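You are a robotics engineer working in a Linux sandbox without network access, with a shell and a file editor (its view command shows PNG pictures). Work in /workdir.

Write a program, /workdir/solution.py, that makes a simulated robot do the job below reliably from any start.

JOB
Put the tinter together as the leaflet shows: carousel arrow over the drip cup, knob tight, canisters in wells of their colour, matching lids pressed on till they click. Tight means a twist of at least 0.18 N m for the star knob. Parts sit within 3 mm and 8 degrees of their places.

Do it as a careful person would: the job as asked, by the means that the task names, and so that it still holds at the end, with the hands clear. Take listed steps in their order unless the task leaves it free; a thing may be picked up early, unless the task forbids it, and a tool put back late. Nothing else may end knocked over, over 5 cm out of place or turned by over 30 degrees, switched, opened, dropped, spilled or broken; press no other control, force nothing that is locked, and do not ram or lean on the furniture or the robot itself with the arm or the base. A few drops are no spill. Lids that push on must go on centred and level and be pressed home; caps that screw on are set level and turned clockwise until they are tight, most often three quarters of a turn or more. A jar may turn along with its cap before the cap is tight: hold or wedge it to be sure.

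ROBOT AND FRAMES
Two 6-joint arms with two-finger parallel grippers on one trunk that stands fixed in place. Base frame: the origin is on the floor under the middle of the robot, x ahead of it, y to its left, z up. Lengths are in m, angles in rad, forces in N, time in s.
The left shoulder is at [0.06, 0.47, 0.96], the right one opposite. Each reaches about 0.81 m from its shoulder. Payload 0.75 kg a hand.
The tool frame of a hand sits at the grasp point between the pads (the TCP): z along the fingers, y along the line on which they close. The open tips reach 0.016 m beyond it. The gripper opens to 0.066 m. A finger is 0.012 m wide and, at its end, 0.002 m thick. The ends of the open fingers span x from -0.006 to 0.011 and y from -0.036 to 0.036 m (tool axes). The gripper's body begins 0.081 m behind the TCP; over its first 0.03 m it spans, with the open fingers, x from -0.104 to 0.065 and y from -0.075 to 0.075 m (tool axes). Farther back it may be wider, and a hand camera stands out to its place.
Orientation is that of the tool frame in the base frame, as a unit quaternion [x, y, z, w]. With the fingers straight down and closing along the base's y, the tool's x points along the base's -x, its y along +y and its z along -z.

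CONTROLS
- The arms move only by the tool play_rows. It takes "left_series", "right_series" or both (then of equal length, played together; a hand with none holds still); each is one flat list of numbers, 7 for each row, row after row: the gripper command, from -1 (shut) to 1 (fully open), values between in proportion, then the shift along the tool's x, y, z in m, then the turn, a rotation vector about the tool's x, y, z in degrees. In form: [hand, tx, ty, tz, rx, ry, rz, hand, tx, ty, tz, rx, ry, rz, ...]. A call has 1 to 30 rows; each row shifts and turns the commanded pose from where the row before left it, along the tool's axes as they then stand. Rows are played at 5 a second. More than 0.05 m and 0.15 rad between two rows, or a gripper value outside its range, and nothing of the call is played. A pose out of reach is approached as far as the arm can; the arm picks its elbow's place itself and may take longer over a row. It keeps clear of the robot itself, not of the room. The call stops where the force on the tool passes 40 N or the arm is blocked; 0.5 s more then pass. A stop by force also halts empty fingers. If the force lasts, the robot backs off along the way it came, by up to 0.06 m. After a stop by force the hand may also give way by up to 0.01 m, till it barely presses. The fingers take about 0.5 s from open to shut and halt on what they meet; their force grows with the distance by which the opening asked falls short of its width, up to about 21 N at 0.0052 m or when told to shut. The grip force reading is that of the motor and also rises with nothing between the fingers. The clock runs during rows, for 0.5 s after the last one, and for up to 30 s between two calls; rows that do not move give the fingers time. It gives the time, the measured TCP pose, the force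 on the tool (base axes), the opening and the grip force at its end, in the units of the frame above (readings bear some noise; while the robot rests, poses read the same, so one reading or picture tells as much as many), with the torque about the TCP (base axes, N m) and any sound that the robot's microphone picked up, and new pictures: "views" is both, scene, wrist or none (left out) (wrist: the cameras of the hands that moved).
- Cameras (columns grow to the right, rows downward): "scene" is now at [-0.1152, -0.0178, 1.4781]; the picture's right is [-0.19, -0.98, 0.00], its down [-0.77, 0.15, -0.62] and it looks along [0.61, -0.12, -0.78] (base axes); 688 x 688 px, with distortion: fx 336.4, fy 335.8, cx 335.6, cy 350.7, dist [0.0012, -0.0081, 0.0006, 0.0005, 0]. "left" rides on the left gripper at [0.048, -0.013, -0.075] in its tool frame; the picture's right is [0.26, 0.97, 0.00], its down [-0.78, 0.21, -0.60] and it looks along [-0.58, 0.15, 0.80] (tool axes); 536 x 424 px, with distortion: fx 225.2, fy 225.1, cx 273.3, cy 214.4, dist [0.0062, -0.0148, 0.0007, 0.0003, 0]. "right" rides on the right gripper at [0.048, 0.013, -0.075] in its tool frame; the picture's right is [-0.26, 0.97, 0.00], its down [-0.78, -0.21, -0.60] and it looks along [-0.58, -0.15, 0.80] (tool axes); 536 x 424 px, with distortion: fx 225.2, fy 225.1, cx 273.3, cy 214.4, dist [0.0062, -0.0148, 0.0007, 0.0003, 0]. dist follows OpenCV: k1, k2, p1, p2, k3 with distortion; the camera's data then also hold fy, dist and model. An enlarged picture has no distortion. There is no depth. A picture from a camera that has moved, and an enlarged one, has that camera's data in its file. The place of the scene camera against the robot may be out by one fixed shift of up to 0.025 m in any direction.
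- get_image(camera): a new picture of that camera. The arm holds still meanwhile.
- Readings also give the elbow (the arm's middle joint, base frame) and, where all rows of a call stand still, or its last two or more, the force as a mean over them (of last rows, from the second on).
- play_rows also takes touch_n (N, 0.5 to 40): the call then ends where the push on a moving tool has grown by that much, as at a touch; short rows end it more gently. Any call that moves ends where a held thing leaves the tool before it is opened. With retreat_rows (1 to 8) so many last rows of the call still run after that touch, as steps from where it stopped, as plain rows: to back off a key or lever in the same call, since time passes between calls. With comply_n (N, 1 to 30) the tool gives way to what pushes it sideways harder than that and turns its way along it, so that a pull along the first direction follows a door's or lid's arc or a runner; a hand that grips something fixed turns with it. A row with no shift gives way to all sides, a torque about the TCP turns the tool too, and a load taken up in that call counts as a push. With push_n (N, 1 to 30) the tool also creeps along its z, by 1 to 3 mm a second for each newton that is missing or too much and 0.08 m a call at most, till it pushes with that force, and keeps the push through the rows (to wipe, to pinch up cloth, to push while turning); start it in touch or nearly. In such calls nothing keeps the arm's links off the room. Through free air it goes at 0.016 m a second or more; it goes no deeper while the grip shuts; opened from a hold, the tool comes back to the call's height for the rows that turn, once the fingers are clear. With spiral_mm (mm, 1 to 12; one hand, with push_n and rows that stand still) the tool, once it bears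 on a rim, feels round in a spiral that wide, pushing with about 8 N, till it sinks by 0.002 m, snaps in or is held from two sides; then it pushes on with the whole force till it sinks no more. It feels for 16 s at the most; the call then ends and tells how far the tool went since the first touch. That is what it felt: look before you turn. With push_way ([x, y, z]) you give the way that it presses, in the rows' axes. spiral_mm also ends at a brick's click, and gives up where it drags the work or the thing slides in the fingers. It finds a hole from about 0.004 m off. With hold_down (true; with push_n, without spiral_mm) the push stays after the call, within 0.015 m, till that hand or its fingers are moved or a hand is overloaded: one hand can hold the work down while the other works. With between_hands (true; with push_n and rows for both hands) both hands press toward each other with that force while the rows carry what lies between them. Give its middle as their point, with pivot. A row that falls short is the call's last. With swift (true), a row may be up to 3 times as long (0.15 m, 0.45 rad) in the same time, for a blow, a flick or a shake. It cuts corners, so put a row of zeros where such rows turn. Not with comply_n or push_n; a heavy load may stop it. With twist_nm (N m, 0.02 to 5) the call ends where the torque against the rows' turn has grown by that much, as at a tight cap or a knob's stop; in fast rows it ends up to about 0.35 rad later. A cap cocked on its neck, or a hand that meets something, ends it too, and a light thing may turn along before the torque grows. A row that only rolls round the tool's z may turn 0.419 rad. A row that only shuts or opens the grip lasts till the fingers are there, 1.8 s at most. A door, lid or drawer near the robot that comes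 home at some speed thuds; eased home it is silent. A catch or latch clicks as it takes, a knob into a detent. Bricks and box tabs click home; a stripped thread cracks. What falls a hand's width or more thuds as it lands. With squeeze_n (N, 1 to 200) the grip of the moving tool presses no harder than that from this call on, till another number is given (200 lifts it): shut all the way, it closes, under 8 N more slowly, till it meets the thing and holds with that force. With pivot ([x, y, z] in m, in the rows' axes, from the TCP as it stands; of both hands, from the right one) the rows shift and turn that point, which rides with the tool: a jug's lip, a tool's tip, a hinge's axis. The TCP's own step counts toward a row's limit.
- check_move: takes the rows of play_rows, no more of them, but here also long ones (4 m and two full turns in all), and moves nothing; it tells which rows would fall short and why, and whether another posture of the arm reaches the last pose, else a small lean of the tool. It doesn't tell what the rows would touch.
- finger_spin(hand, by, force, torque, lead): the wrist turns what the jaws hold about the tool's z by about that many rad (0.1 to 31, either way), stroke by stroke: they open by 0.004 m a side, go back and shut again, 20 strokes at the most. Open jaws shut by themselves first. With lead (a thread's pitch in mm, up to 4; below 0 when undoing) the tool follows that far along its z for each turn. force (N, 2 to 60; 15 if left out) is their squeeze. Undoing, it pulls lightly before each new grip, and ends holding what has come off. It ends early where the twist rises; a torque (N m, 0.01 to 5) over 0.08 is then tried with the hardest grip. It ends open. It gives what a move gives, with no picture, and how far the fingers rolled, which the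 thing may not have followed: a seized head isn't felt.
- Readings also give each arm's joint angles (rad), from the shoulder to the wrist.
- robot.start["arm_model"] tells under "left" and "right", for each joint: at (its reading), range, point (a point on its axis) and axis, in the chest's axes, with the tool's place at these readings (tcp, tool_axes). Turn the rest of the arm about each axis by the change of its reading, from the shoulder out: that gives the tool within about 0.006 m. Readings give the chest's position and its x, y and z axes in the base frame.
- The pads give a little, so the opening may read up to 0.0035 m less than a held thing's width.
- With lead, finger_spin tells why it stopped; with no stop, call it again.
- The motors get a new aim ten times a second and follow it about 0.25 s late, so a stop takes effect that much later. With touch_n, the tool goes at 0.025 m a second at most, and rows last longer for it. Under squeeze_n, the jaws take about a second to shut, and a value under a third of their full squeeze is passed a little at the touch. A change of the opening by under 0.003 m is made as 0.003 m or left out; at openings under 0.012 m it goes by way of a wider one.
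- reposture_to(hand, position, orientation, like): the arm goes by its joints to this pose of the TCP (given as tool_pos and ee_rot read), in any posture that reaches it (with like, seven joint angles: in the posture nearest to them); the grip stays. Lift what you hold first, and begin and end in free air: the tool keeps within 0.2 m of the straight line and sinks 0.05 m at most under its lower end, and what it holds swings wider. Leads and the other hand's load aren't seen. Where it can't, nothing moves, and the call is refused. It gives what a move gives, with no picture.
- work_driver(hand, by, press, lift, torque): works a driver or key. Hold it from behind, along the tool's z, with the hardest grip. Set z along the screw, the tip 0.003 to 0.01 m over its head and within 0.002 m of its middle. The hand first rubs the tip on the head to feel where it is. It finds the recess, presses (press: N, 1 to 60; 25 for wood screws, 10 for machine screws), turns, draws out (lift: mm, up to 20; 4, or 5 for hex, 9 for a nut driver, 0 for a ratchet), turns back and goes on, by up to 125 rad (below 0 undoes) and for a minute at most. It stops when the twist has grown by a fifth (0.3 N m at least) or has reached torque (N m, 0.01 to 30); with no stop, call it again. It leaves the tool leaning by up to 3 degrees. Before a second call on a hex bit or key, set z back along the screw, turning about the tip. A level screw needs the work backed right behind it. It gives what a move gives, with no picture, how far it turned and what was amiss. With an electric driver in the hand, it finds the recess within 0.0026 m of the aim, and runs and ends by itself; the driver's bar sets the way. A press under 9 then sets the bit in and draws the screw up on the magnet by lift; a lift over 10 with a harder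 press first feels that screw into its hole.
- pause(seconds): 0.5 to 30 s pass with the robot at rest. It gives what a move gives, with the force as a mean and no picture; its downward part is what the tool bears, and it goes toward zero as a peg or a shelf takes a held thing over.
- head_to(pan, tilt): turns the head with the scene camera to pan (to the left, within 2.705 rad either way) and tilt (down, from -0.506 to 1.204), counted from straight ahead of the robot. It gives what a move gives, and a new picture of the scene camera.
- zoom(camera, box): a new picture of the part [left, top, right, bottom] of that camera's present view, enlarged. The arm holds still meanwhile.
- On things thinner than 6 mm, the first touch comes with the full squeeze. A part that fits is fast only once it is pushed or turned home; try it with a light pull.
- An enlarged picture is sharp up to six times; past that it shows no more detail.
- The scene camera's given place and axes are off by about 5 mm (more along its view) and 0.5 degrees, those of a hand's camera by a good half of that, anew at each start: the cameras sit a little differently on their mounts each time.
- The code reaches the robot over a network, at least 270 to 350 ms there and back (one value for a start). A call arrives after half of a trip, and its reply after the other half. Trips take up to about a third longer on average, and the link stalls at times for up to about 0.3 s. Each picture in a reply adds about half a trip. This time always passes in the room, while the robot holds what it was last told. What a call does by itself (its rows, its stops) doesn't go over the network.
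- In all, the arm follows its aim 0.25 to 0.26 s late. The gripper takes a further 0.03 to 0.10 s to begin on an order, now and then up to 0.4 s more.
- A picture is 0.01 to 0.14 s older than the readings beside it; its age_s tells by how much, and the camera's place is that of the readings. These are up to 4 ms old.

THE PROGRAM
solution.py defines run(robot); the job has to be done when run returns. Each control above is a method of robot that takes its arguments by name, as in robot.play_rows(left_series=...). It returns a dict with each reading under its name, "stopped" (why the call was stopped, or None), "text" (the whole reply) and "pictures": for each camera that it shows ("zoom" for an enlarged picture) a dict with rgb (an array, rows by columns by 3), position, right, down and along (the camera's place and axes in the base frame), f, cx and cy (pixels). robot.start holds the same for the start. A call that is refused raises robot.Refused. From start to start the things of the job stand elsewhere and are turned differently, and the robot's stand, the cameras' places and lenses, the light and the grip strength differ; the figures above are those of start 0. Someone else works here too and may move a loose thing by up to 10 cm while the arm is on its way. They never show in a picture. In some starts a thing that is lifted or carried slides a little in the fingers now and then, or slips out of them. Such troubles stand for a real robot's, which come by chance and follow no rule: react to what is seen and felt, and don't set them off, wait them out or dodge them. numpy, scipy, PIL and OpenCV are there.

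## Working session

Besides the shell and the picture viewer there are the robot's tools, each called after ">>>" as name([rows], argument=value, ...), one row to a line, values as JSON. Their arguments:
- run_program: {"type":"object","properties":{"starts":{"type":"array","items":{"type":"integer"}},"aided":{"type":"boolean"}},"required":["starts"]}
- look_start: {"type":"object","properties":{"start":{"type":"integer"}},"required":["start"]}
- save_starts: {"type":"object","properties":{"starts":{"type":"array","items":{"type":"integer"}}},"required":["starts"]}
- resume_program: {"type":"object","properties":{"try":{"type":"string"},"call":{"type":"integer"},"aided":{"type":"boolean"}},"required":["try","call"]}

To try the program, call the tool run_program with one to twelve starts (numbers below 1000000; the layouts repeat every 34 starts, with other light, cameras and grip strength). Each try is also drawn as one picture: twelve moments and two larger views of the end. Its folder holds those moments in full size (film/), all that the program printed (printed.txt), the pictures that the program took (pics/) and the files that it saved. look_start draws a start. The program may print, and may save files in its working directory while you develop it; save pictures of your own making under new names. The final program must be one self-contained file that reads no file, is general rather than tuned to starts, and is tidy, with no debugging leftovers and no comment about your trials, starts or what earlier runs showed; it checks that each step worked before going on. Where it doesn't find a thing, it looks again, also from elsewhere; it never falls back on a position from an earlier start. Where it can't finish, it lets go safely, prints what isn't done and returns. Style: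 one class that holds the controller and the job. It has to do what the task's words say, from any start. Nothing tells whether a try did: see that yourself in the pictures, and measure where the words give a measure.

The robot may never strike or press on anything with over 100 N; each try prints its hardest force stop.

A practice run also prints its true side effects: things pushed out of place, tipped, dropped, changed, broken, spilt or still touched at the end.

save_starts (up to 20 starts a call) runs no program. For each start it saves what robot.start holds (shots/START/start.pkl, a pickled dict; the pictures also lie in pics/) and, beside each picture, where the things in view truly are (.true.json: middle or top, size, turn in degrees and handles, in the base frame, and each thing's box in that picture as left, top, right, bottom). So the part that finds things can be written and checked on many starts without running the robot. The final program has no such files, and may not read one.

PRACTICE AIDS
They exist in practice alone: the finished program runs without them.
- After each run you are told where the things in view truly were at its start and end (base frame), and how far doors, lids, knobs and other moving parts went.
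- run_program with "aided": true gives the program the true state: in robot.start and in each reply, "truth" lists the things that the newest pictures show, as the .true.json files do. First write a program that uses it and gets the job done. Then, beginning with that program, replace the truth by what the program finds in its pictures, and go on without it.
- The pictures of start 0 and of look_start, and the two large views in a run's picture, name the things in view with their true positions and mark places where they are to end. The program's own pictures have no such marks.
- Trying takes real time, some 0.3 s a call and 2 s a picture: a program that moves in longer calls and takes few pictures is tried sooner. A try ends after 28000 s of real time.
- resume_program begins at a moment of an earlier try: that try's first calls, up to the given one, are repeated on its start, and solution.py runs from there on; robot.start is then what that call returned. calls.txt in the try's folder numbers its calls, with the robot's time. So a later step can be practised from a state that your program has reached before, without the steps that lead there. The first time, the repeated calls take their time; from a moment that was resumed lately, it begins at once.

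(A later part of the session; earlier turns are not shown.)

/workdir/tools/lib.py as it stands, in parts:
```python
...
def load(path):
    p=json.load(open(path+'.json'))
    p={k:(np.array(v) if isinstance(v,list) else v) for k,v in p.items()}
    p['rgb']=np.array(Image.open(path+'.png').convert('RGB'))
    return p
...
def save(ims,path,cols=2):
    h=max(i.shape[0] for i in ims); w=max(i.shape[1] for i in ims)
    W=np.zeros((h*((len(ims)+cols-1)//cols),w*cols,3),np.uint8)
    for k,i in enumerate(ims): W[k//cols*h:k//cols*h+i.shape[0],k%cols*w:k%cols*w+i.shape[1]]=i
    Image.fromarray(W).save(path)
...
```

```bash
cd /workdir && cat src/a_head.py src/b_shapes.py src/d_arm.py
```

```text
"""Assembles the carousel tinter.

The scene camera maps the table by fitting edge models of the parts to its pictures. Each part is
taken with a leaning hand whose camera looks straight down past the fingers; that camera measures
the held part against its seat, so the arm's own errors drop out.
"""
from itertools import combinations
from types import SimpleNamespace as Record

import cv2
import numpy as np
from scipy.spatial import ConvexHull
from scipy.spatial.transform import Rotation

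MM = 1e-3
DEG = np.pi / 180
TABLE_Z = 0.74
UP = np.array([0.0, 0.0, 1.0])


# ---------------------------------------------------------------- poses

def pose(position=(0, 0, 0), turn=None):
    """4 x 4 pose from a position and a rotation matrix."""
    out = np.eye(4)
    out[:3, 3] = position
    if turn is not None:
        out[:3, :3] = turn
    return out


def rotation(vector):
    return cv2.Rodrigues(np.asarray(vector, float))[0]


def rotation_vector(matrix):
    return Rotation.from_matrix(matrix[:3, :3]).as_rotvec()


def upright(position, yaw=0.0):
    return pose(position, rotation(UP * yaw))


def inverse(frame):
    return pose(-frame[:3, :3].T @ frame[:3, 3], frame[:3, :3].T)


def carry(frame, points):
    return np.asarray(points) @ frame[:3, :3].T + frame[:3, 3]


def nudged(frame, step, pivot=None):
    """The pose turned by step[3:] about the pivot (its own origin by default), shifted by step[:3]."""
    pivot = frame[:3, 3] if pivot is None else pivot
    turn = rotation(step[3:])
    return pose(pivot + turn @ (frame[:3, 3] - pivot) + step[:3], turn @ frame[:3, :3])


def shifted(frame, shift):
    return pose(frame[:3, 3] + shift, frame[:3, :3])


def step_between(start, goal):
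    """The step for which nudged(start, step) is the goal."""
    return np.r_[goal[:3, 3] - start[:3, 3], rotation_vector(goal[:3, :3] @ start[:3, :3].T)]


def yaw_of(frame):
    return np.arctan2(frame[1, 0] - frame[0, 1], frame[0, 0] + frame[1, 1])


def tilt_of(frame):
    return np.arccos(np.clip(frame[2, 2], -1, 1))


def wrapped(angle, period=2 * np.pi):
    return (angle + period / 2) % period - period / 2


def spread(x, y, z, roll, pitch, yaw):
    """Standard deviations of a pose, given in mm and degrees."""
    return np.array([x * MM, y * MM, z * MM, roll * DEG, pitch * DEG, yaw * DEG])


# ---------------------------------------------------------------- shapes of the parts (mm)

PAINT = {
    'table': (176, 145, 95), 'base': (108, 124, 128), 'disc': (57, 56, 58), 'black': (26, 21, 19),
    'white': (222, 214, 205), 'orange': (235, 108, 22), 'brass': (160, 115, 25), 'steel': (150, 145, 140),
    'rod': (130, 104, 62), 'wood': (190, 148, 80), 'screw': (100, 88, 82), 'bore': (10, 9, 9),
    'shaded': (150, 136, 108), 'mirror': (104, 82, 44),
    'red': (185, 35, 24), 'green': (30, 118, 56), 'blue': (25, 78, 175), 'yellow': (225, 178, 18)}
WELL_ANGLES = {'green': 45 * DEG, 'red': 135 * DEG, 'blue': -45 * DEG, 'yellow': -135 * DEG}
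WELL_RADIUS, BARREL_OFFSET, RING_OFFSET, RACK_PITCH = 60.0, 36.0, -90.0, 50.0


def lathe(*profile, at=(0, 0), gap=(0, 0)):
    """A turned solid. Each (radius, height, paint, shade) also colours the face up to the next one;
    gap is the direction and half width of a sector that is left out."""
    return 'lathe', profile, at, gap


def prism(corners, bottom, top, paint, shade=0.7):
    """A convex upright prism, corners anticlockwise; shade is that of its sides."""
    return 'prism', np.array(corners, float), (bottom, top), (paint, shade)


def block(corners, paint):
    """The convex solid round these corners."""
    return 'block', np.array(corners, float), None, paint


def oblong(x0, x1, y0, y1, angle=0.0):
    return np.array([(x0, y0), (x1, y0), (x1, y1), (x0, y1)]) @ rotation(UP * angle)[:2, :2].T


def shape(*solids):
    """Tables of faces and edges, in metres, for ray casting and edge matching."""
    faces, colours, circles, prisms, lines = [], [], [], [], []
    for kind, outline, where, more in solids:
        if kind == 'lathe':
            sector = [np.cos(more[0]), np.sin(more[0]), np.cos(more[1]) if more[1] else 2.0]
            circles += [[*np.array([*where, r, z]) * MM, *sector] for r, z, *_ in outline if r]
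            for (r0, z0, paint, shade), (r1, z1, *_) in zip(outline, outline[1:]):
                faces.append([*np.array([*where, r0, z0, r1, z1]) * MM, *sector])
                colours.append(np.array(PAINT[paint]) * shade)
            continue
        if kind == 'block':
            hull = ConvexHull(outline * MM)
            prisms.append((hull.equations[:, :3], -hull.equations[:, 3], np.tile(PAINT[more], (hull.nsimplex, 1))))
            lines += [outline[list(pair)] * MM for pair in {p for s in hull.simplices for p in combinations(sorted(s), 2)}]
            continue
        low, high = (np.c_[outline, np.full(len(outline), z)] * MM for z in where)
        normals = np.cross(np.roll(low, -1, 0) - low, UP)
        normals = np.vstack([normals / np.linalg.norm(normals, axis=1)[:, None], UP, -UP])
        offsets = np.sum(normals * np.vstack([low, high[0], low[0]]), 1)
        prisms.append((normals, offsets, np.outer([more[1]] * len(low) + [1, more[1]], PAINT[more[0]])))
        lines += list(zip(high, np.roll(high, -1, 0)))
        if where[1] - where[0] > 1:
            lines += list(zip(low, np.roll(low, -1, 0))) + list(zip(low, high))
    circles, lines = np.array(circles).reshape(-1, 7), np.array(lines).reshape(-1, 2, 3)
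    rims = np.vstack([circles[:, [0, 1, 3]] + np.outer(circles[:, 2], way) for way in ((1, 1, 0), (-1, -1, 0))])
    extent = np.vstack([rims, lines.reshape(-1, 3)])
    low, high = extent.min(0), extent.max(0)
    return Record(faces=np.array(faces).reshape(-1, 9), colours=np.array(colours).reshape(-1, 3), circles=circles,
                  prisms=prisms, lines=lines, middle=(low + high) / 2, reach=np.linalg.norm(high - low) / 2)


def carousel_solids():
    yield lathe((0, 0, 'disc', .6), (114, 0, 'disc', .55), (114, 6, 'disc', 1), (18, 6, 'disc', .55),
                (18, 34, 'disc', 1.1), (8.4, 34, 'bore', 1), (8.4, 0))
    yield prism([(-82, 13.3), (-108, 0), (-82, -13.3)], 6, 6.2, 'white')
    for paint, angle in WELL_ANGLES.items():
        at = WELL_RADIUS * np.array([np.cos(angle), np.sin(angle)])
        yield lathe((27, 6, paint, .7), (27, 17, paint, 1), (23.3, 17, paint, .7), (23.3, 6), at=at, gap=(angle, 42 * DEG))
        yield lathe((23.3, 6.4, paint, .85), (0, 6.4), at=at)
        for y0, y1 in ((11, 13.8), (-13.8, -11)):
            yield prism(oblong(90, 103, y0, y1, angle), 6, 17, paint, 0.85)


def base_solids():
    yield prism(oblong(-124.7, 69.8, -64.8, 64.8), 0, 6, 'base', 0.8)
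    yield lathe((32, 6, 'base', 1.1), (22.6, 22, 'base', .85), (22.6, 64, 'base', .6), (45, 64, 'base', .9),
                (45, 70, 'base', 1), (8, 70, 'steel', .55), (8, 105.8, 'steel', 1.3), (6, 108, 'steel', .4),
                (3.8, 108, 'steel', 1.1), (3.8, 125, 'steel', .6), (0, 125))
    yield lathe((26.7, 6, 'base', .65), (26.7, 12.7, 'base', 1.12), (23.2, 12.7, 'base', .65), (23.2, 6), at=(RING_OFFSET, 0))
    yield lathe((3.5, 70, 'steel', .55), (3.5, 76.6, 'steel', 1.3), (0, 76.6), at=(-33, 0))
    for at in oblong(-113, 59, -53, 53):
        yield lathe((3.6, 6.3, 'screw', 1), (0, 6.3), at=at)


def canister_solids(paint):
    yield lathe((0, 0, 'shaded', 1), (23, 0, 'shaded', 1), (23, 25.6, paint, .8), (23, 57.4, 'white', .88),
                (23, 73.8, 'white', 1), (20.4, 73.8, 'shaded', .65), (20.4, 4, 'shaded', .17), (0, 4))
    yield lathe((0, 0, 'mirror', 1), (9.8, 0, 'mirror', 1), (9.8, 58, 'steel', 1), (6.9, 58, 'bore', 1), (6.9, 3, 'bore', 1),
                (0, 3), at=(BARREL_OFFSET, 0))


FINGER = np.array([(-1, 0, 16.8), (8.9, 0, 16.8), (8.9, 2, 16.8), (-1, 2, 16.8), (20.2, 25.7, -39), (19, 5.4, -36),
                   (-26.2, 7, -54), (-26.2, 28, -54)])
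KNUCKLE = np.array([(19, 5, -36), (20.2, 26, -39), (28, 27, -46), (28, 5, -46), (28, 29, -68), (28, 4, -68),
                    (-26.2, 6.5, -54), (-26.2, 4, -68), (-26.2, 29, -68)])
STAR = [(16.3 * np.cos(a * DEG), 16.3 * np.sin(a * DEG)) for k in range(0, 360, 60) for a in (k - 7, k + 7)]
SHAPES = {
    'base': shape(*base_solids()),
    'carousel': shape(*carousel_solids()),
    'cup': shape(lathe((0, 0, 'white', .7), (22.8, 0, 'white', .85), (22.8, 32, 'white', 1), (20.4, 32, 'white', .55),
                       (20.4, 4.5, 'white', .35), (0, 4.5))),
    'spacer': shape(lathe((8.3, 0, 'brass', .5), (15, 0, 'brass', .6), (15, 9, 'brass', 1), (8.3, 9, 'brass', .6), (8.3, 0))),
    'knob': shape(lathe((0, 0, 'black', 1), (12.4, 0, 'black', 1), (12.4, 16)), prism(STAR, 16, 27.4, 'black', 1)),
    'stirrer': shape(lathe((0, 0, 'black', 1), (19.4, 0, 'black', 1), (19.4, 4.4, 'black', 1), (5, 4.4, 'black', 1),
                           (5, 105, 'black', 1), (2.5, 108, 'black', 1), (0, 108)),
                     prism(oblong(-16.6, 16.6, -1.5, 1.5), 4.4, 44, 'black', 1)),
    'plunger': shape(lathe((0, 0, 'rod', 1), (6.4, 0, 'rod', 1), (6.4, 88.5, 'orange', .7), (9.4, 88.5, 'orange', .9),
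                           (9.4, 104.2, 'orange', 1), (7.7, 106, 'orange', 1), (0, 106))),
    'finger': shape(block(FINGER, 'black')),
    'other finger': shape(block(FINGER * [1, -1, 1], 'black')),
    'rack': shape(prism(oblong(-18, 18, -102.4, 102.4), 0, 30, 'wood', 0.7))}
for _paint in WELL_ANGLES:
    SHAPES[_paint + ' canister'] = shape(*canister_solids(_paint))
    SHAPES[_paint + ' lid'] = shape(lathe((6.1, 0, _paint, .5), (19.8, 0, _paint, .5), (19.8, 6, _paint, .5), (24, 6, _paint, .7),
                                          (24, 16, _paint, 1), (6.1, 16, _paint, .4), (6.1, 0)))


def body(name, frame):
    return Record(name=name, kind=name.split()[-1], shape=SHAPES[name], pose=frame)


# ---------------------------------------------------------------- arm geometry

def about_y(angle):
    c, s = np.cos(angle), np.sin(angle)
    return np.array([[c, 0, s], [0, 1, 0], [-s, 0, c]])


def about_z(angle):
    c, s = np.cos(angle), np.sin(angle)
    return np.array([[c, -s, 0], [s, c, 0], [0, 0, 1]])


def leaning(heading, lean):
    """Tool axes for fingers that lean out toward the heading and close level, the camera on top."""
    return about_z(heading + np.pi) @ about_y(np.pi + lean)


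def linkage(model, chest):
    """Lengths and limits of an arm from the robot's own model; its dummy third joint is left out."""
    points, at = np.array(model['point']), model['at']
    upper = points[3] - points[1]
    return Record(shoulder=points[1] + chest, sense=np.sign(model['axis'][0][2]), upper=np.linalg.norm(upper),
                  crook=np.arcsin(np.cross(UP, upper) @ model['axis'][1] / np.linalg.norm(upper)) - at[1],
                  fore=np.linalg.norm(points[5] - points[3]), hand=np.linalg.norm(model['tcp'] - points[5]),
                  limits=np.delete(model['range'], 2, 0))


def forward(arm, q):
    """Tool pose, elbow and wrist for six joint angles."""
    waist = about_z(arm.sense * q[0])
    elbow = arm.shoulder + waist @ about_y(q[1] + arm.crook) @ UP * arm.upper
    fore = waist @ about_y(q[1] + q[2])
    wrist = elbow + fore @ UP * arm.fore
    axes = fore @ about_z(arm.sense * q[3]) @ about_y(q[4]) @ about_z(arm.sense * q[5])
    return pose(wrist + axes @ UP * arm.hand, axes), elbow, wrist


def joints_for(arm, tool, like=None):
    """Joint angles for a tool pose, or None if it is out of reach; limits are not checked.

    The wrist is the one nearest to like, else the one with both rolls positive, where the camera can stay
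    on top for every heading."""
    reach = tool[:3, 3] - tool[:3, 2] * arm.hand - arm.shoulder
    span = np.linalg.norm(reach)
    if not 0.12 < span < arm.upper + arm.fore:
        return None
    waist, slope = np.arctan2(reach[1], reach[0]), np.arccos(reach[2] / span)
    upper = slope - np.arccos((span ** 2 + arm.upper ** 2 - arm.fore ** 2) / (2 * span * arm.upper))
    fore = slope + np.arccos((span ** 2 + arm.fore ** 2 - arm.upper ** 2) / (2 * span * arm.fore))
    rest = (about_z(waist) @ about_y(fore)).T @ tool[:3, :3]
    rolls = arm.sense * np.array([np.arctan2(rest[1, 2], rest[0, 2]), np.arctan2(rest[2, 1], -rest[2, 0])])
    start, pitch = [arm.sense * waist, upper - arm.crook, fore - upper + arm.crook], np.arccos(np.clip(rest[2, 2], -1, 1))
    plain = np.array([*start, rolls[0], pitch, rolls[1]])
    flipped = np.array([*start, wrapped(rolls[0] + np.pi), -pitch, wrapped(rolls[1] + np.pi)])
    if like is None:
        return plain if rolls[0] > 0 else flipped
    return min((like + wrapped(q - like) for q in (plain, flipped)), key=lambda q: np.abs(q - like).sum())
```

```bash
cd /workdir && cat src/c_vision.py tools/lib.py dev/data.py solution.py
```

```text
# ---------------------------------------------------------------- edge matching

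def view_of(picture):
    """An undistorted picture with its pinhole data and the camera's pose as the robot gives it."""
    focal = np.array([picture['f'], picture.get('fy', picture['f'])])
    centre = np.array([picture['cx'], picture['cy']])
    rgb = np.ascontiguousarray(picture['rgb'])
    blind = np.zeros(rgb.shape[:2], np.uint8)
    if picture.get('dist') is not None:
        lens = np.array([[focal[0], 0, centre[0]], [0, focal[1], centre[1]], [0, 0, 1]])
        dist = np.array(picture['dist'], float)
        rgb = cv2.undistort(rgb, lens, dist)
        blind = (cv2.undistort(blind + 255, lens, dist) < 250).astype(np.uint8)
    blind[[0, -1]] = blind[:, [0, -1]] = 1
    axes = np.column_stack([picture['right'], picture['down'], picture['along']])
    return Record(rgb=cv2.GaussianBlur(rgb.astype(np.float32), (0, 0), 0.6), focal=focal, centre=centre, slopes={},
                  blind=cv2.dilate(blind, np.ones((7, 7), np.uint8)),
                  given=pose(picture['position'], Rotation.from_matrix(axes).as_matrix()))


def project(view, camera, points):
    local = carry(inverse(camera), points)
    return local[..., :2] / np.maximum(local[..., 2:], 1e-4) * view.focal + view.centre


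def rays(view, camera, pixels):
    """Unit directions through the pixels."""
    flat = (np.asarray(pixels, float) - view.centre) / view.focal
    ways = np.concatenate([flat, np.ones_like(flat[..., :1])], -1) @ camera[:3, :3].T
    return ways / np.linalg.norm(ways, axis=-1, keepdims=True)


def mask_fingers(view, mount, width, pieces=(FINGER, KNUCKLE), margin=0.8 * MM):
    """Marks as blind what the fingers hide from the camera at this mount."""
    for piece in pieces:
        for side in (1, -1):
            corners = (piece * MM + [0, width / 2, 0]) * [1, side, 1]
            hull = cv2.convexHull(np.clip(project(view, mount, corners), -2e4, 2e4).astype(np.int32))
            cv2.fillConvexPoly(view.blind, hull, 1)
            cv2.polylines(view.blind, [hull], True, 1, int(4 + 20 * margin * view.focal[0]))


def tone(rgb):
    """Colour on a scale where differences don't depend on exposure or colour cast."""
    return np.log(np.asarray(rgb, np.float32) + 25)


def cast_on_shape(form, origin, ways):
    """Distance and colour of the first face that each ray meets."""
    depth, colour = np.full(len(ways), np.inf), np.zeros((len(ways), 3))
    rows = np.arange(len(ways))
    if len(form.faces):
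        cx, cy, r0, z0, r1, z1, gap_x, gap_y, gap_cos = form.faces.T
        ox, oy, oz = origin[0] - cx, origin[1] - cy, origin[2] - z0
        dx, dy, dz = ways.T[:, :, None]
        flat = z0 == z1
        slope = (r1 - r0) / np.where(flat, 1, z1 - z0)
        radius = r0 + slope * oz
        a, b = dx * dx + dy * dy - (slope * dz) ** 2, ox * dx + oy * dy - radius * slope * dz
        root = np.sqrt(b * b - a * (ox * ox + oy * oy - radius * radius))
        best = np.full(a.shape, np.inf)
        for t in ((-b - root) / a, (-b + root) / a):
            t = np.where(flat, -oz / dz, t)
            x, y = ox + t * dx, oy + t * dy
            r = np.hypot(x, y)
            share = np.where(flat, (r - r0) / (r1 - r0), (oz + t * dz) / (z1 - z0))
            met = (t > 0) & (share >= 0) & (share <= 1) & (x * gap_x + y * gap_y <= gap_cos * r)
            best = np.where(met & (t < best), t, best)
        first = best.argmin(1)
        depth, colour = best[rows, first], form.colours[first]
    for normals, offsets, colours in form.prisms:
        rate = ways @ normals.T
        t = (offsets - normals @ origin) / rate
        enter = np.where(rate < 0, t, -np.inf)
        first = enter.argmax(1)
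        enter = enter[rows, first]
        met = (enter > 0) & (enter < np.where(rate > 0, t, np.inf).min(1)) & (enter < depth)
        depth[met], colour[met] = enter[met], colours[first[met]]
    return depth, colour


def cast(bodies, origin, ways):
    """Distance, colour and index of the body (-1 for the table) that each ray meets first."""
    with np.errstate(all='ignore'):
        depth = np.where(ways[:, 2] < 0, (TABLE_Z - origin[2]) / ways[:, 2], 10.0) + 1e-4
        colour, owner = np.tile(np.array(PAINT['table'], float), (len(ways), 1)), np.full(len(ways), -1)
        for index, thing in enumerate(bodies):
            middle = carry(thing.pose, thing.shape.middle) - origin
            near = np.flatnonzero(middle @ middle - (ways @ middle) ** 2 < thing.shape.reach ** 2)
            if len(near):
                t, paint = cast_on_shape(thing.shape, carry(inverse(thing.pose), origin), ways[near] @ thing.pose[:3, :3])
                first = t < depth[near]
                depth[near[first]], colour[near[first]], owner[near[first]] = t[first], paint[first], index
    return depth, colour, owner


def outline(form, eye, spacing):
    """Points and tangents along the edges and silhouettes of a shape, seen from eye in its own frame."""
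    points, tangents = [], []
    for cx, cy, r, z, gap_x, gap_y, gap_cos in form.circles:
        angles = np.linspace(0, 2 * np.pi, int(np.clip(2 * np.pi * r / spacing, 12, 160)), endpoint=False)
        angles = angles[np.cos(angles) * gap_x + np.sin(angles) * gap_y < gap_cos - 0.03]
        c, s = np.cos(angles), np.sin(angles)
        points.append(np.c_[cx + r * c, cy + r * s, z + 0 * c])
        tangents.append(np.c_[-s, c, 0 * c])
    lines = list(form.lines)
    for cx, cy, r0, z0, r1, z1, gap_x, gap_y, gap_cos in form.faces[form.faces[:, 3] != form.faces[:, 5]]:
        cosine = (r0 + (r1 - r0) / (z1 - z0) * (eye[2] - z0)) / max(np.hypot(eye[0] - cx, eye[1] - cy), 1e-9)
        if abs(cosine) < 1:
            for angle in np.arctan2(eye[1] - cy, eye[0] - cx) + np.array([1, -1]) * np.arccos(cosine):
                c, s = np.cos(angle), np.sin(angle)
                if c * gap_x + s * gap_y < gap_cos:
                    lines.append(np.array([[cx + r0 * c, cy + r0 * s, z0], [cx + r1 * c, cy + r1 * s, z1]]))
    for start, end in lines:
        length = np.linalg.norm(end - start)
        count = min(int(length * np.linalg.norm(np.cross(end - start, eye - start))
                        / (length * np.linalg.norm(eye - start)) / spacing), 40)
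        points.append(start + np.outer((np.arange(count) + 1) / (count + 1), end - start))
        tangents.append(np.tile((end - start) / length, (count, 1)))
    return np.vstack(points), np.vstack(tangents)


def visible_edges(view, camera, bodies, wanted, pitch=5.0):
    """Edge samples of the wanted bodies that the view should show, with the change of tone across each."""
    eye, (height, width) = camera[:3, 3], view.blind.shape
    found = []
    for index in wanted:
        thing = bodies[index]
        middle = carry(inverse(camera) @ thing.pose, thing.shape.middle)
        bound = (np.maximum(view.centre, [width, height] - view.centre) / view.focal) * middle[2]
        if middle[2] < -thing.shape.reach or np.any(np.abs(middle[:2]) > bound + 2 * thing.shape.reach):
            continue
        local, tangents = outline(thing.shape, carry(inverse(thing.pose), eye), pitch * np.linalg.norm(middle) / view.focal[0])
        points = carry(thing.pose, local)
        pixels = project(view, camera, points)
        along = project(view, camera, points + 1e-4 * tangents @ thing.pose[:3, :3].T) - pixels
        keep = np.all((pixels > 0) & (pixels < [width - 1, height - 1]), 1) & ((points - eye) @ camera[:3, 2] > 0.02)
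        keep[keep] = view.blind[pixels[keep, 1].astype(int), pixels[keep, 0].astype(int)] == 0
        normals = along[keep, ::-1] * [-1, 1] / np.linalg.norm(along[keep], axis=1)[:, None]
        found.append((np.full(keep.sum(), index), local[keep], points[keep], pixels[keep], normals))
    if not found:
        found = [(np.zeros(0, int), np.zeros((0, 3)), np.zeros((0, 3)), np.zeros((0, 2)), np.zeros((0, 2)))]
    owner, local, points, pixels, normals = (np.concatenate(column) for column in zip(*found))
    sides = pixels + np.array([-1.6, -0.15, 0.15, 1.6])[:, None, None] * normals
    depth, colour, _ = cast(bodies, eye, rays(view, camera, sides.reshape(-1, 2)))
    depth, tones = depth.reshape(4, -1), tone(colour).reshape(4, -1, 3)
    distance = np.linalg.norm(points - eye, axis=1)
    change = tones[3] - tones[0]
    clean = np.linalg.norm(change - (tones[2] - tones[1]), axis=1) < 0.5 * np.linalg.norm(change, axis=1)
    keep = (depth[1:3].max(0) > distance - 0.7 * MM) & (np.abs(depth[1:3] - distance).min(0) < 4 * MM)
    keep &= (depth.min(0) > distance - 12 * MM) & clean & (np.linalg.norm(change, axis=1) > 0.25)
    return Record(owner=owner[keep], local=local[keep], points=points[keep], pixels=pixels[keep], normals=normals[keep],
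                  change=change[keep])


def some(edges, chosen):
    return Record(**{name: column[chosen] for name, column in vars(edges).items()})


def likeness(seen, expected):
    """0 to 1: how well a change of tone agrees with the expected one, in hue and in strength."""
    size = np.linalg.norm(expected, axis=-1)
    along = np.sum(seen * expected, -1) / size
    agreement = np.clip(along / (np.linalg.norm(seen, axis=-1) + 0.02), 0, 1)
    return agreement ** 6 * np.clip(along / size / 0.5, 0, 1)


def edge_scores(view, pixels, normals, change, blur):
    """Mean likeness of the edges for each row of trial pixels (trials x edges x 2), on a blurred picture."""
    if blur not in view.slopes:
        soft = cv2.GaussianBlur(tone(view.rgb), (0, 0), blur)
        view.slopes[blur] = [cv2.Sobel(soft, cv2.CV_32F, k, 1 - k, scale=0.2 * np.hypot(blur, 1)) for k in (1, 0)]
    scores = []
    normals = np.broadcast_to(normals, pixels.shape).astype(np.float32)
    for part in np.array_split(np.arange(len(pixels)), len(pixels) // 4000 + 1):
        where = pixels[part].astype(np.float32)
        dx, dy = (cv2.remap(slope, where, None, cv2.INTER_NEAREST) for slope in view.slopes[blur])
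        scores.append(likeness(dx * normals[part, :, :1] + dy * normals[part, :, 1:], change).mean(1))
    return np.concatenate(scores)


def image_motion(view, camera, points, pivot):
    """Pixel motion (points x 2 x 6) of the points when they are shifted and turned about the pivot."""
    local = carry(inverse(camera), points)
    by_shift = np.zeros((len(points), 2, 3))
    by_shift[:, 0, 0] = by_shift[:, 1, 1] = 1
    by_shift[:, :, 2] = -local[:, :2] / local[:, 2:]
    by_shift = (by_shift * view.focal[:, None] / local[:, 2, None, None]) @ camera[:3, :3].T
    return np.concatenate([by_shift, np.cross((points - pivot)[:, None], by_shift)], 2)


def rough_step(view, camera, edges, pivot, sigma):
    """The step of these edges about the pivot that suits the picture best: a narrowing random search."""
    dice = np.random.default_rng(0)
    edges = some(edges, dice.permutation(len(edges.owner))[:220])
    if len(edges.owner) < 8:
        return np.zeros(6)
    motion = image_motion(view, camera, edges.points, pivot) * sigma
    reach = np.median(np.linalg.norm(motion, axis=(1, 2)))
    trials = np.vstack([np.zeros(6), 1.3 * dice.standard_normal((1200, 6))])
    for narrowing in (0.4, 0.2, 0.1, 0):
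        blur = float(np.clip(2 ** np.round(np.log2(reach * (narrowing + 0.05) * 0.5)), 1, 4))
        pixels = edges.pixels + np.einsum('nij,tj->tni', motion, trials, optimize=True)
        scores = edge_scores(view, pixels, edges.normals, edges.change, blur)
        best = trials[np.argsort(-scores * np.exp(-0.01 * np.sum(trials ** 2, 1)))[:10]]
        trials = np.vstack([best, np.repeat(best, 50, 0) + narrowing * dice.standard_normal((500, 6))])
    return best[0] * sigma


def match_edges(view, edges, reach):
    """For each sample, the offset along its normal to the likeliest edge in the picture, and its likeness."""
    offsets = np.arange(-reach - 3, reach + 3.1, 0.5)
    across = edges.normals[:, None, ::-1] * [-1, 1]
    where = edges.pixels[:, None] + offsets[:, None] * edges.normals[:, None]
    profile = sum(cv2.remap(view.rgb, (where + k * across).astype(np.float32), None, cv2.INTER_LINEAR,
                            borderMode=cv2.BORDER_REPLICATE) for k in (-1.2, 0, 1.2)) / 3
    tones = tone(profile)
    like = likeness(tones[:, 10:-2] - tones[:, 2:-10], edges.change[:, None])
    rise = np.sum((profile[:, 2:] - profile[:, :-2]) * edges.change[:, None], 2)
    before, here, after = rise[:, 4:-6], rise[:, 5:-5], rise[:, 6:-4]
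    peak = (here >= before) & (here > after) & (here > 0)
    offsets = offsets[6:-6]
    strength = np.sqrt(np.abs(here) / (np.abs(here).max(1, keepdims=True) + 1e-6))
    best = np.argmax(peak * like * strength / (1 + (offsets / reach) ** 2), 1)
    at = np.arange(len(best)), best
    bend = np.minimum(before[at] + after[at] - 2 * here[at], -1e-6)
    return offsets[best] + np.clip(0.25 * (before[at] - after[at]) / bend, -0.5, 0.5), like[at] * peak[at]


def fit(views, camera, camera_sigma, bodies, sigmas, pivot=None, reaches=(5, 3, 2)):
    """Refines the camera's pose and those of the bodies in sigmas (index -> spread) on the views' edges.

    Bodies are changed in place and get .seen (edge samples), .support (share that matched) and .doubt
    (standard deviations). Returns the camera's pose and its standard deviations."""
    pivot = camera[:3, 3].copy() if pivot is None else pivot
    wanted = list(sigmas)
    scale = np.concatenate([camera_sigma] + [sigmas[i] for i in wanted])
    starts, camera_start = [bodies[i].pose for i in wanted], camera
    state = np.zeros(len(scale))
    for reach in reaches:
        rows, gaps, likes, owners = [], [], [], []
        for view in views:
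            edges = visible_edges(view, camera, bodies, wanted)
            if not len(edges.owner):
                continue
            gap, like = match_edges(view, edges, reach)
            row = np.zeros((len(gap), len(scale)))
            row[:, :6] = -np.einsum('ni,nij->nj', edges.normals, image_motion(view, camera, edges.points, pivot))
            for k, index in enumerate(wanted, 1):
                own = edges.owner == index
                motion = image_motion(view, camera, edges.points[own], bodies[index].pose[:3, 3])
                row[own, 6 * k:6 * k + 6] = np.einsum('ni,nij->nj', edges.normals[own], motion)
            for column, part in zip((rows, gaps, likes, owners), (row * scale, gap, like, edges.owner)):
                column.append(part)
        rows = np.vstack(rows + [np.zeros((0, len(scale)))])
        gaps, likes, owners = (np.concatenate(column + [np.zeros(0)]) for column in (gaps, likes, owners))
        step = np.zeros(len(scale))
        for width in np.geomspace(reach, max(0.2 * reach, 0.5), 6):
            weights = likes * (likes > 0.15) / (1 + ((gaps - rows @ step) / width) ** 2) ** 2
            system = (rows.T * weights) @ rows + np.eye(len(scale))
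            step = np.linalg.solve(system, rows.T @ (weights * gaps) - state)
        state += step
        moves = (state * scale).reshape(-1, 6)
        camera = nudged(camera_start, moves[0], pivot)
        for index, start, move in zip(wanted, starts, moves[1:]):
            bodies[index].pose = nudged(start, move)
    good = (np.abs(gaps - rows @ step) < 1.0) & (likes > 0.25)
    doubts = (np.sqrt(np.diag(np.linalg.inv(system))) * scale).reshape(-1, 6)
    for index, doubt in zip(wanted, doubts[1:]):
        own = owners == index
        bodies[index].seen, bodies[index].support, bodies[index].doubt = own.sum(), good[own].sum() / max(own.sum(), 1), doubt
    return camera, doubts[0]


def find_mount(view, mount, width):
    """The camera's true pose in the tool frame, from the outline of the fingers, and the share that matched."""
    aloft = pose([0, 0, 2], rotation([np.pi, 0, 0]))
    fingers = [body(name, aloft @ pose([0, side * width / 2, 0])) for name, side in (('finger', 1), ('other finger', -1))]
    mask_fingers(view, mount, width, [KNUCKLE], 3 * MM)
    camera, _ = fit([view], aloft @ mount, spread(2, 2, 2, .2, .2, .2), fingers, dict.fromkeys((0, 1), np.zeros(6)),
                    reaches=(12, 6, 3, 2))
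    return inverse(aloft) @ camera, min(finger.support for finger in fingers)


def search_table(view, camera, name, yaws=None, count=1):
    """Likeliest upright poses of a shape on the table. Without yaws it counts as round."""
    eye, (height, width) = camera[:3, 3], view.blind.shape
    grid = np.stack(np.meshgrid(np.arange(0, width, 3.0), np.arange(0, height, 3.0)), -1)
    ways = rays(view, camera, grid.reshape(-1, 2))
    spots = eye + ways * ((TABLE_Z - eye[2]) / np.minimum(ways[:, 2], -0.1))[:, None]
    bearings = np.arctan2(*(spots - eye)[:, 1::-1].T)
    centre = len(spots) // 2 + (grid.shape[1] // 2 if grid.shape[0] % 2 == 0 else 0)
    best, best_yaw = np.zeros(len(spots)), np.zeros(len(spots))
    for yaw in [None] if yaws is None else yaws:
        turn = bearings if yaw is None else np.full(len(spots), yaw)
        model = body(name, upright(spots[centre], turn[centre]))
        edges = visible_edges(view, camera, [model], [0], 3.0)
        edges = some(edges, np.random.default_rng(0).permutation(len(edges.owner))[:70])
        c, s = np.cos(turn)[:, None], np.sin(turn)[:, None]
        x, y, z = edges.local.T
        points = spots[:, None] + np.stack([c * x - s * y, s * x + c * y, z + 0 * c], -1)
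        scores = edge_scores(view, project(view, camera, points), edges.normals, edges.change, 2.0)
        best_yaw[scores > best] = turn[scores > best]
        best = np.maximum(best, scores)
    found = []
    for _ in range(count):
        k = best.argmax()
        found.append((best[k], upright(spots[k], best_yaw[k])))
        best[np.linalg.norm(spots - spots[k], axis=1) < 0.02] = 0
    return found

import glob, json, pickle, os, time
from PIL import Image
for _f in sorted(glob.glob('/workdir/src/[a-y]_*.py')):
    exec(compile(open(_f).read(), _f, 'exec'), globals())
np.set_printoptions(precision=4,suppress=True,linewidth=200)
def load(path):
    p=json.load(open(path+'.json'))
    p={k:(np.array(v) if isinstance(v,list) else v) for k,v in p.items()}
    p['rgb']=np.array(Image.open(path+'.png').convert('RGB'))
    return p
def overlay(view,camera,bodies,sc=2,reach=2):
    im=cv2.resize(np.clip(view.rgb,0,255).astype(np.uint8),None,fx=sc,fy=sc,interpolation=cv2.INTER_CUBIC)
    cs,_=cv2.findContours(cv2.resize(view.blind,None,fx=sc,fy=sc,interpolation=cv2.INTER_NEAREST),cv2.RETR_LIST,cv2.CHAIN_APPROX_SIMPLE)
    cv2.drawContours(im,cs,-1,(90,90,160),1)
    e=visible_edges(view,camera,bodies,range(len(bodies)))
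    if len(e.owner):
        g,l=match_edges(view,e,reach)
        for p,gg,ll in zip(e.pixels,g,l):
            c=(0,255,0) if (abs(gg)<1 and ll>0.25) else ((255,0,255) if ll<=0.25 else (0,255,255))
            cv2.circle(im,tuple((((p+0.5)*sc-0.5)*16).astype(int)),14,c,-1,cv2.LINE_AA,4)
    return im
def save(ims,path,cols=2):
    h=max(i.shape[0] for i in ims); w=max(i.shape[1] for i in ims)
    W=np.zeros((h*((len(ims)+cols-1)//cols),w*cols,3),np.uint8)
    for k,i in enumerate(ims): W[k//cols*h:k//cols*h+i.shape[0],k%cols*w:k%cols*w+i.shape[1]]=i
    Image.fromarray(W).save(path)
def truth_bodies(things):
    out=[]
    for t in things:
        n=t['name']; c=np.array(t['centre']); yaw=t['yaw']*DEG; z=t['foot_top_z'][0]
        name={'drip cup':'cup','tinter carousel':'carousel','brass spacer':'spacer','tint stirrer':'stirrer','pump plunger':'plunger','star knob':'knob'}.get(n) or n.replace(' tint','').replace(' canister lid',' lid')
        if name.endswith('canister'): c=c-0.0115*np.array([np.cos(yaw),np.sin(yaw),0])
        if name=='carousel': yaw+=np.pi/2
        out.append(body(name,upright([c[0],c[1],z],yaw)))
    return out
exec(open('/workdir/tools/lib.py').read())
def tool_of(r,hand): return pose(r[hand+'_tool_pos'],Rotation.from_quat(r[hand+'_ee_rot']).as_matrix())
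def hand_shots(run):
    """list of (hand, readings, [pictures])"""
    L=pickle.load(open('/workdir/runs/%s/log.pkl'%run,'rb')); out=[]; last=None
    for tag,r in L:
        if 'left_tool_pos' in r: last=r
        if tag=='start':
            for h in ('left','right'): out.append((h,last,[r['pictures'][h]]))
        elif tag[0]=='w': out.append((tag[1],last,[r['pictures'][tag[1]]]))
        elif tag[0]=='z' and tag[1]!='scene': out[-1][2].append(r['pictures']['zoom'])
    return L,out
exec(open('/workdir/tools/lib.py').read())
def run(robot):
    H=('left','right'); out={'start':robot.start}
    A={h:linkage(robot.start['arm_model'][h],np.array(robot.start['chest position'])) for h in H}
    for h,s in zip(H,(1,-1)):
        T=pose([0.34,0.48*s,1.08],leaning(-50*s*DEG,45*DEG)); q=joints_for(A[h],T)
        try:
            out['park',h]=robot.reposture_to(hand=h,position=list(T[:3,3]),orientation=list(Rotation.from_matrix(T[:3,:3]).as_quat()),like=list(np.insert(q,2,0)))
        except robot.Refused as e: print('refused',h,q,e)
    for h in H: out[h]=robot.get_image(camera=h)['pictures'][h]
    v=view_of(robot.start['pictures']['scene']); w=0.72*v.focal[0]; out['zooms']=[]
    for y in (0.3,-0.05,-0.4):
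        u=project(v,v.given,np.array([0.5,y,0.78])); u=np.clip(u,w/2,688-w/2)
        out['zooms'].append(robot.zoom(camera='scene',box=[*(u-w/2),*(u+w/2)])['pictures']['zoom'])
    pickle.dump(out,open('survey.pkl','wb'))
```

```bash
cd /workdir && rm dev/dims40.pkl dev/dims6.pkl dev/fit6.pkl && df -h . | tail -1 && cat > /tmp/v.py <<'E'
exec(open('/workdir/tools/lib.py').read())
S=pickle.load(open('runs/008_start102/survey.pkl','rb'))
print([z['rgb'].shape for z in S['zooms']],[z['f'] for z in S['zooms']])
save([z['rgb'] for z in S['zooms']]+[S['start']['pictures']['scene']['rgb'],S['left']['rgb'],S['right']['rgb']],'pics/t.png',3)
E
python /tmp/v.py; ls shots/0 shots/0/pics; cat runs/008_start102/calls.txt
```

```text
/dev/vda        252G  1.8G   80G   3% /
[(688, 688, 3), (688, 688, 3), (688, 688, 3)] [946.6, 953.2, 952.5]
shots/0:
pics
start.pkl

shots/0/pics:
000_left.json
000_left.png
000_left.true.json
000_right.json
000_right.png
000_right.true.json
000_scene.json
000_scene.png
000_scene.true.json
1 2.8 s reposture_to
2 5.7 s reposture_to
3 6.0 s get_image
4 6.6 s get_image
5 7.0 s zoom
6 7.5 s zoom
7 8.0 s zoom
```

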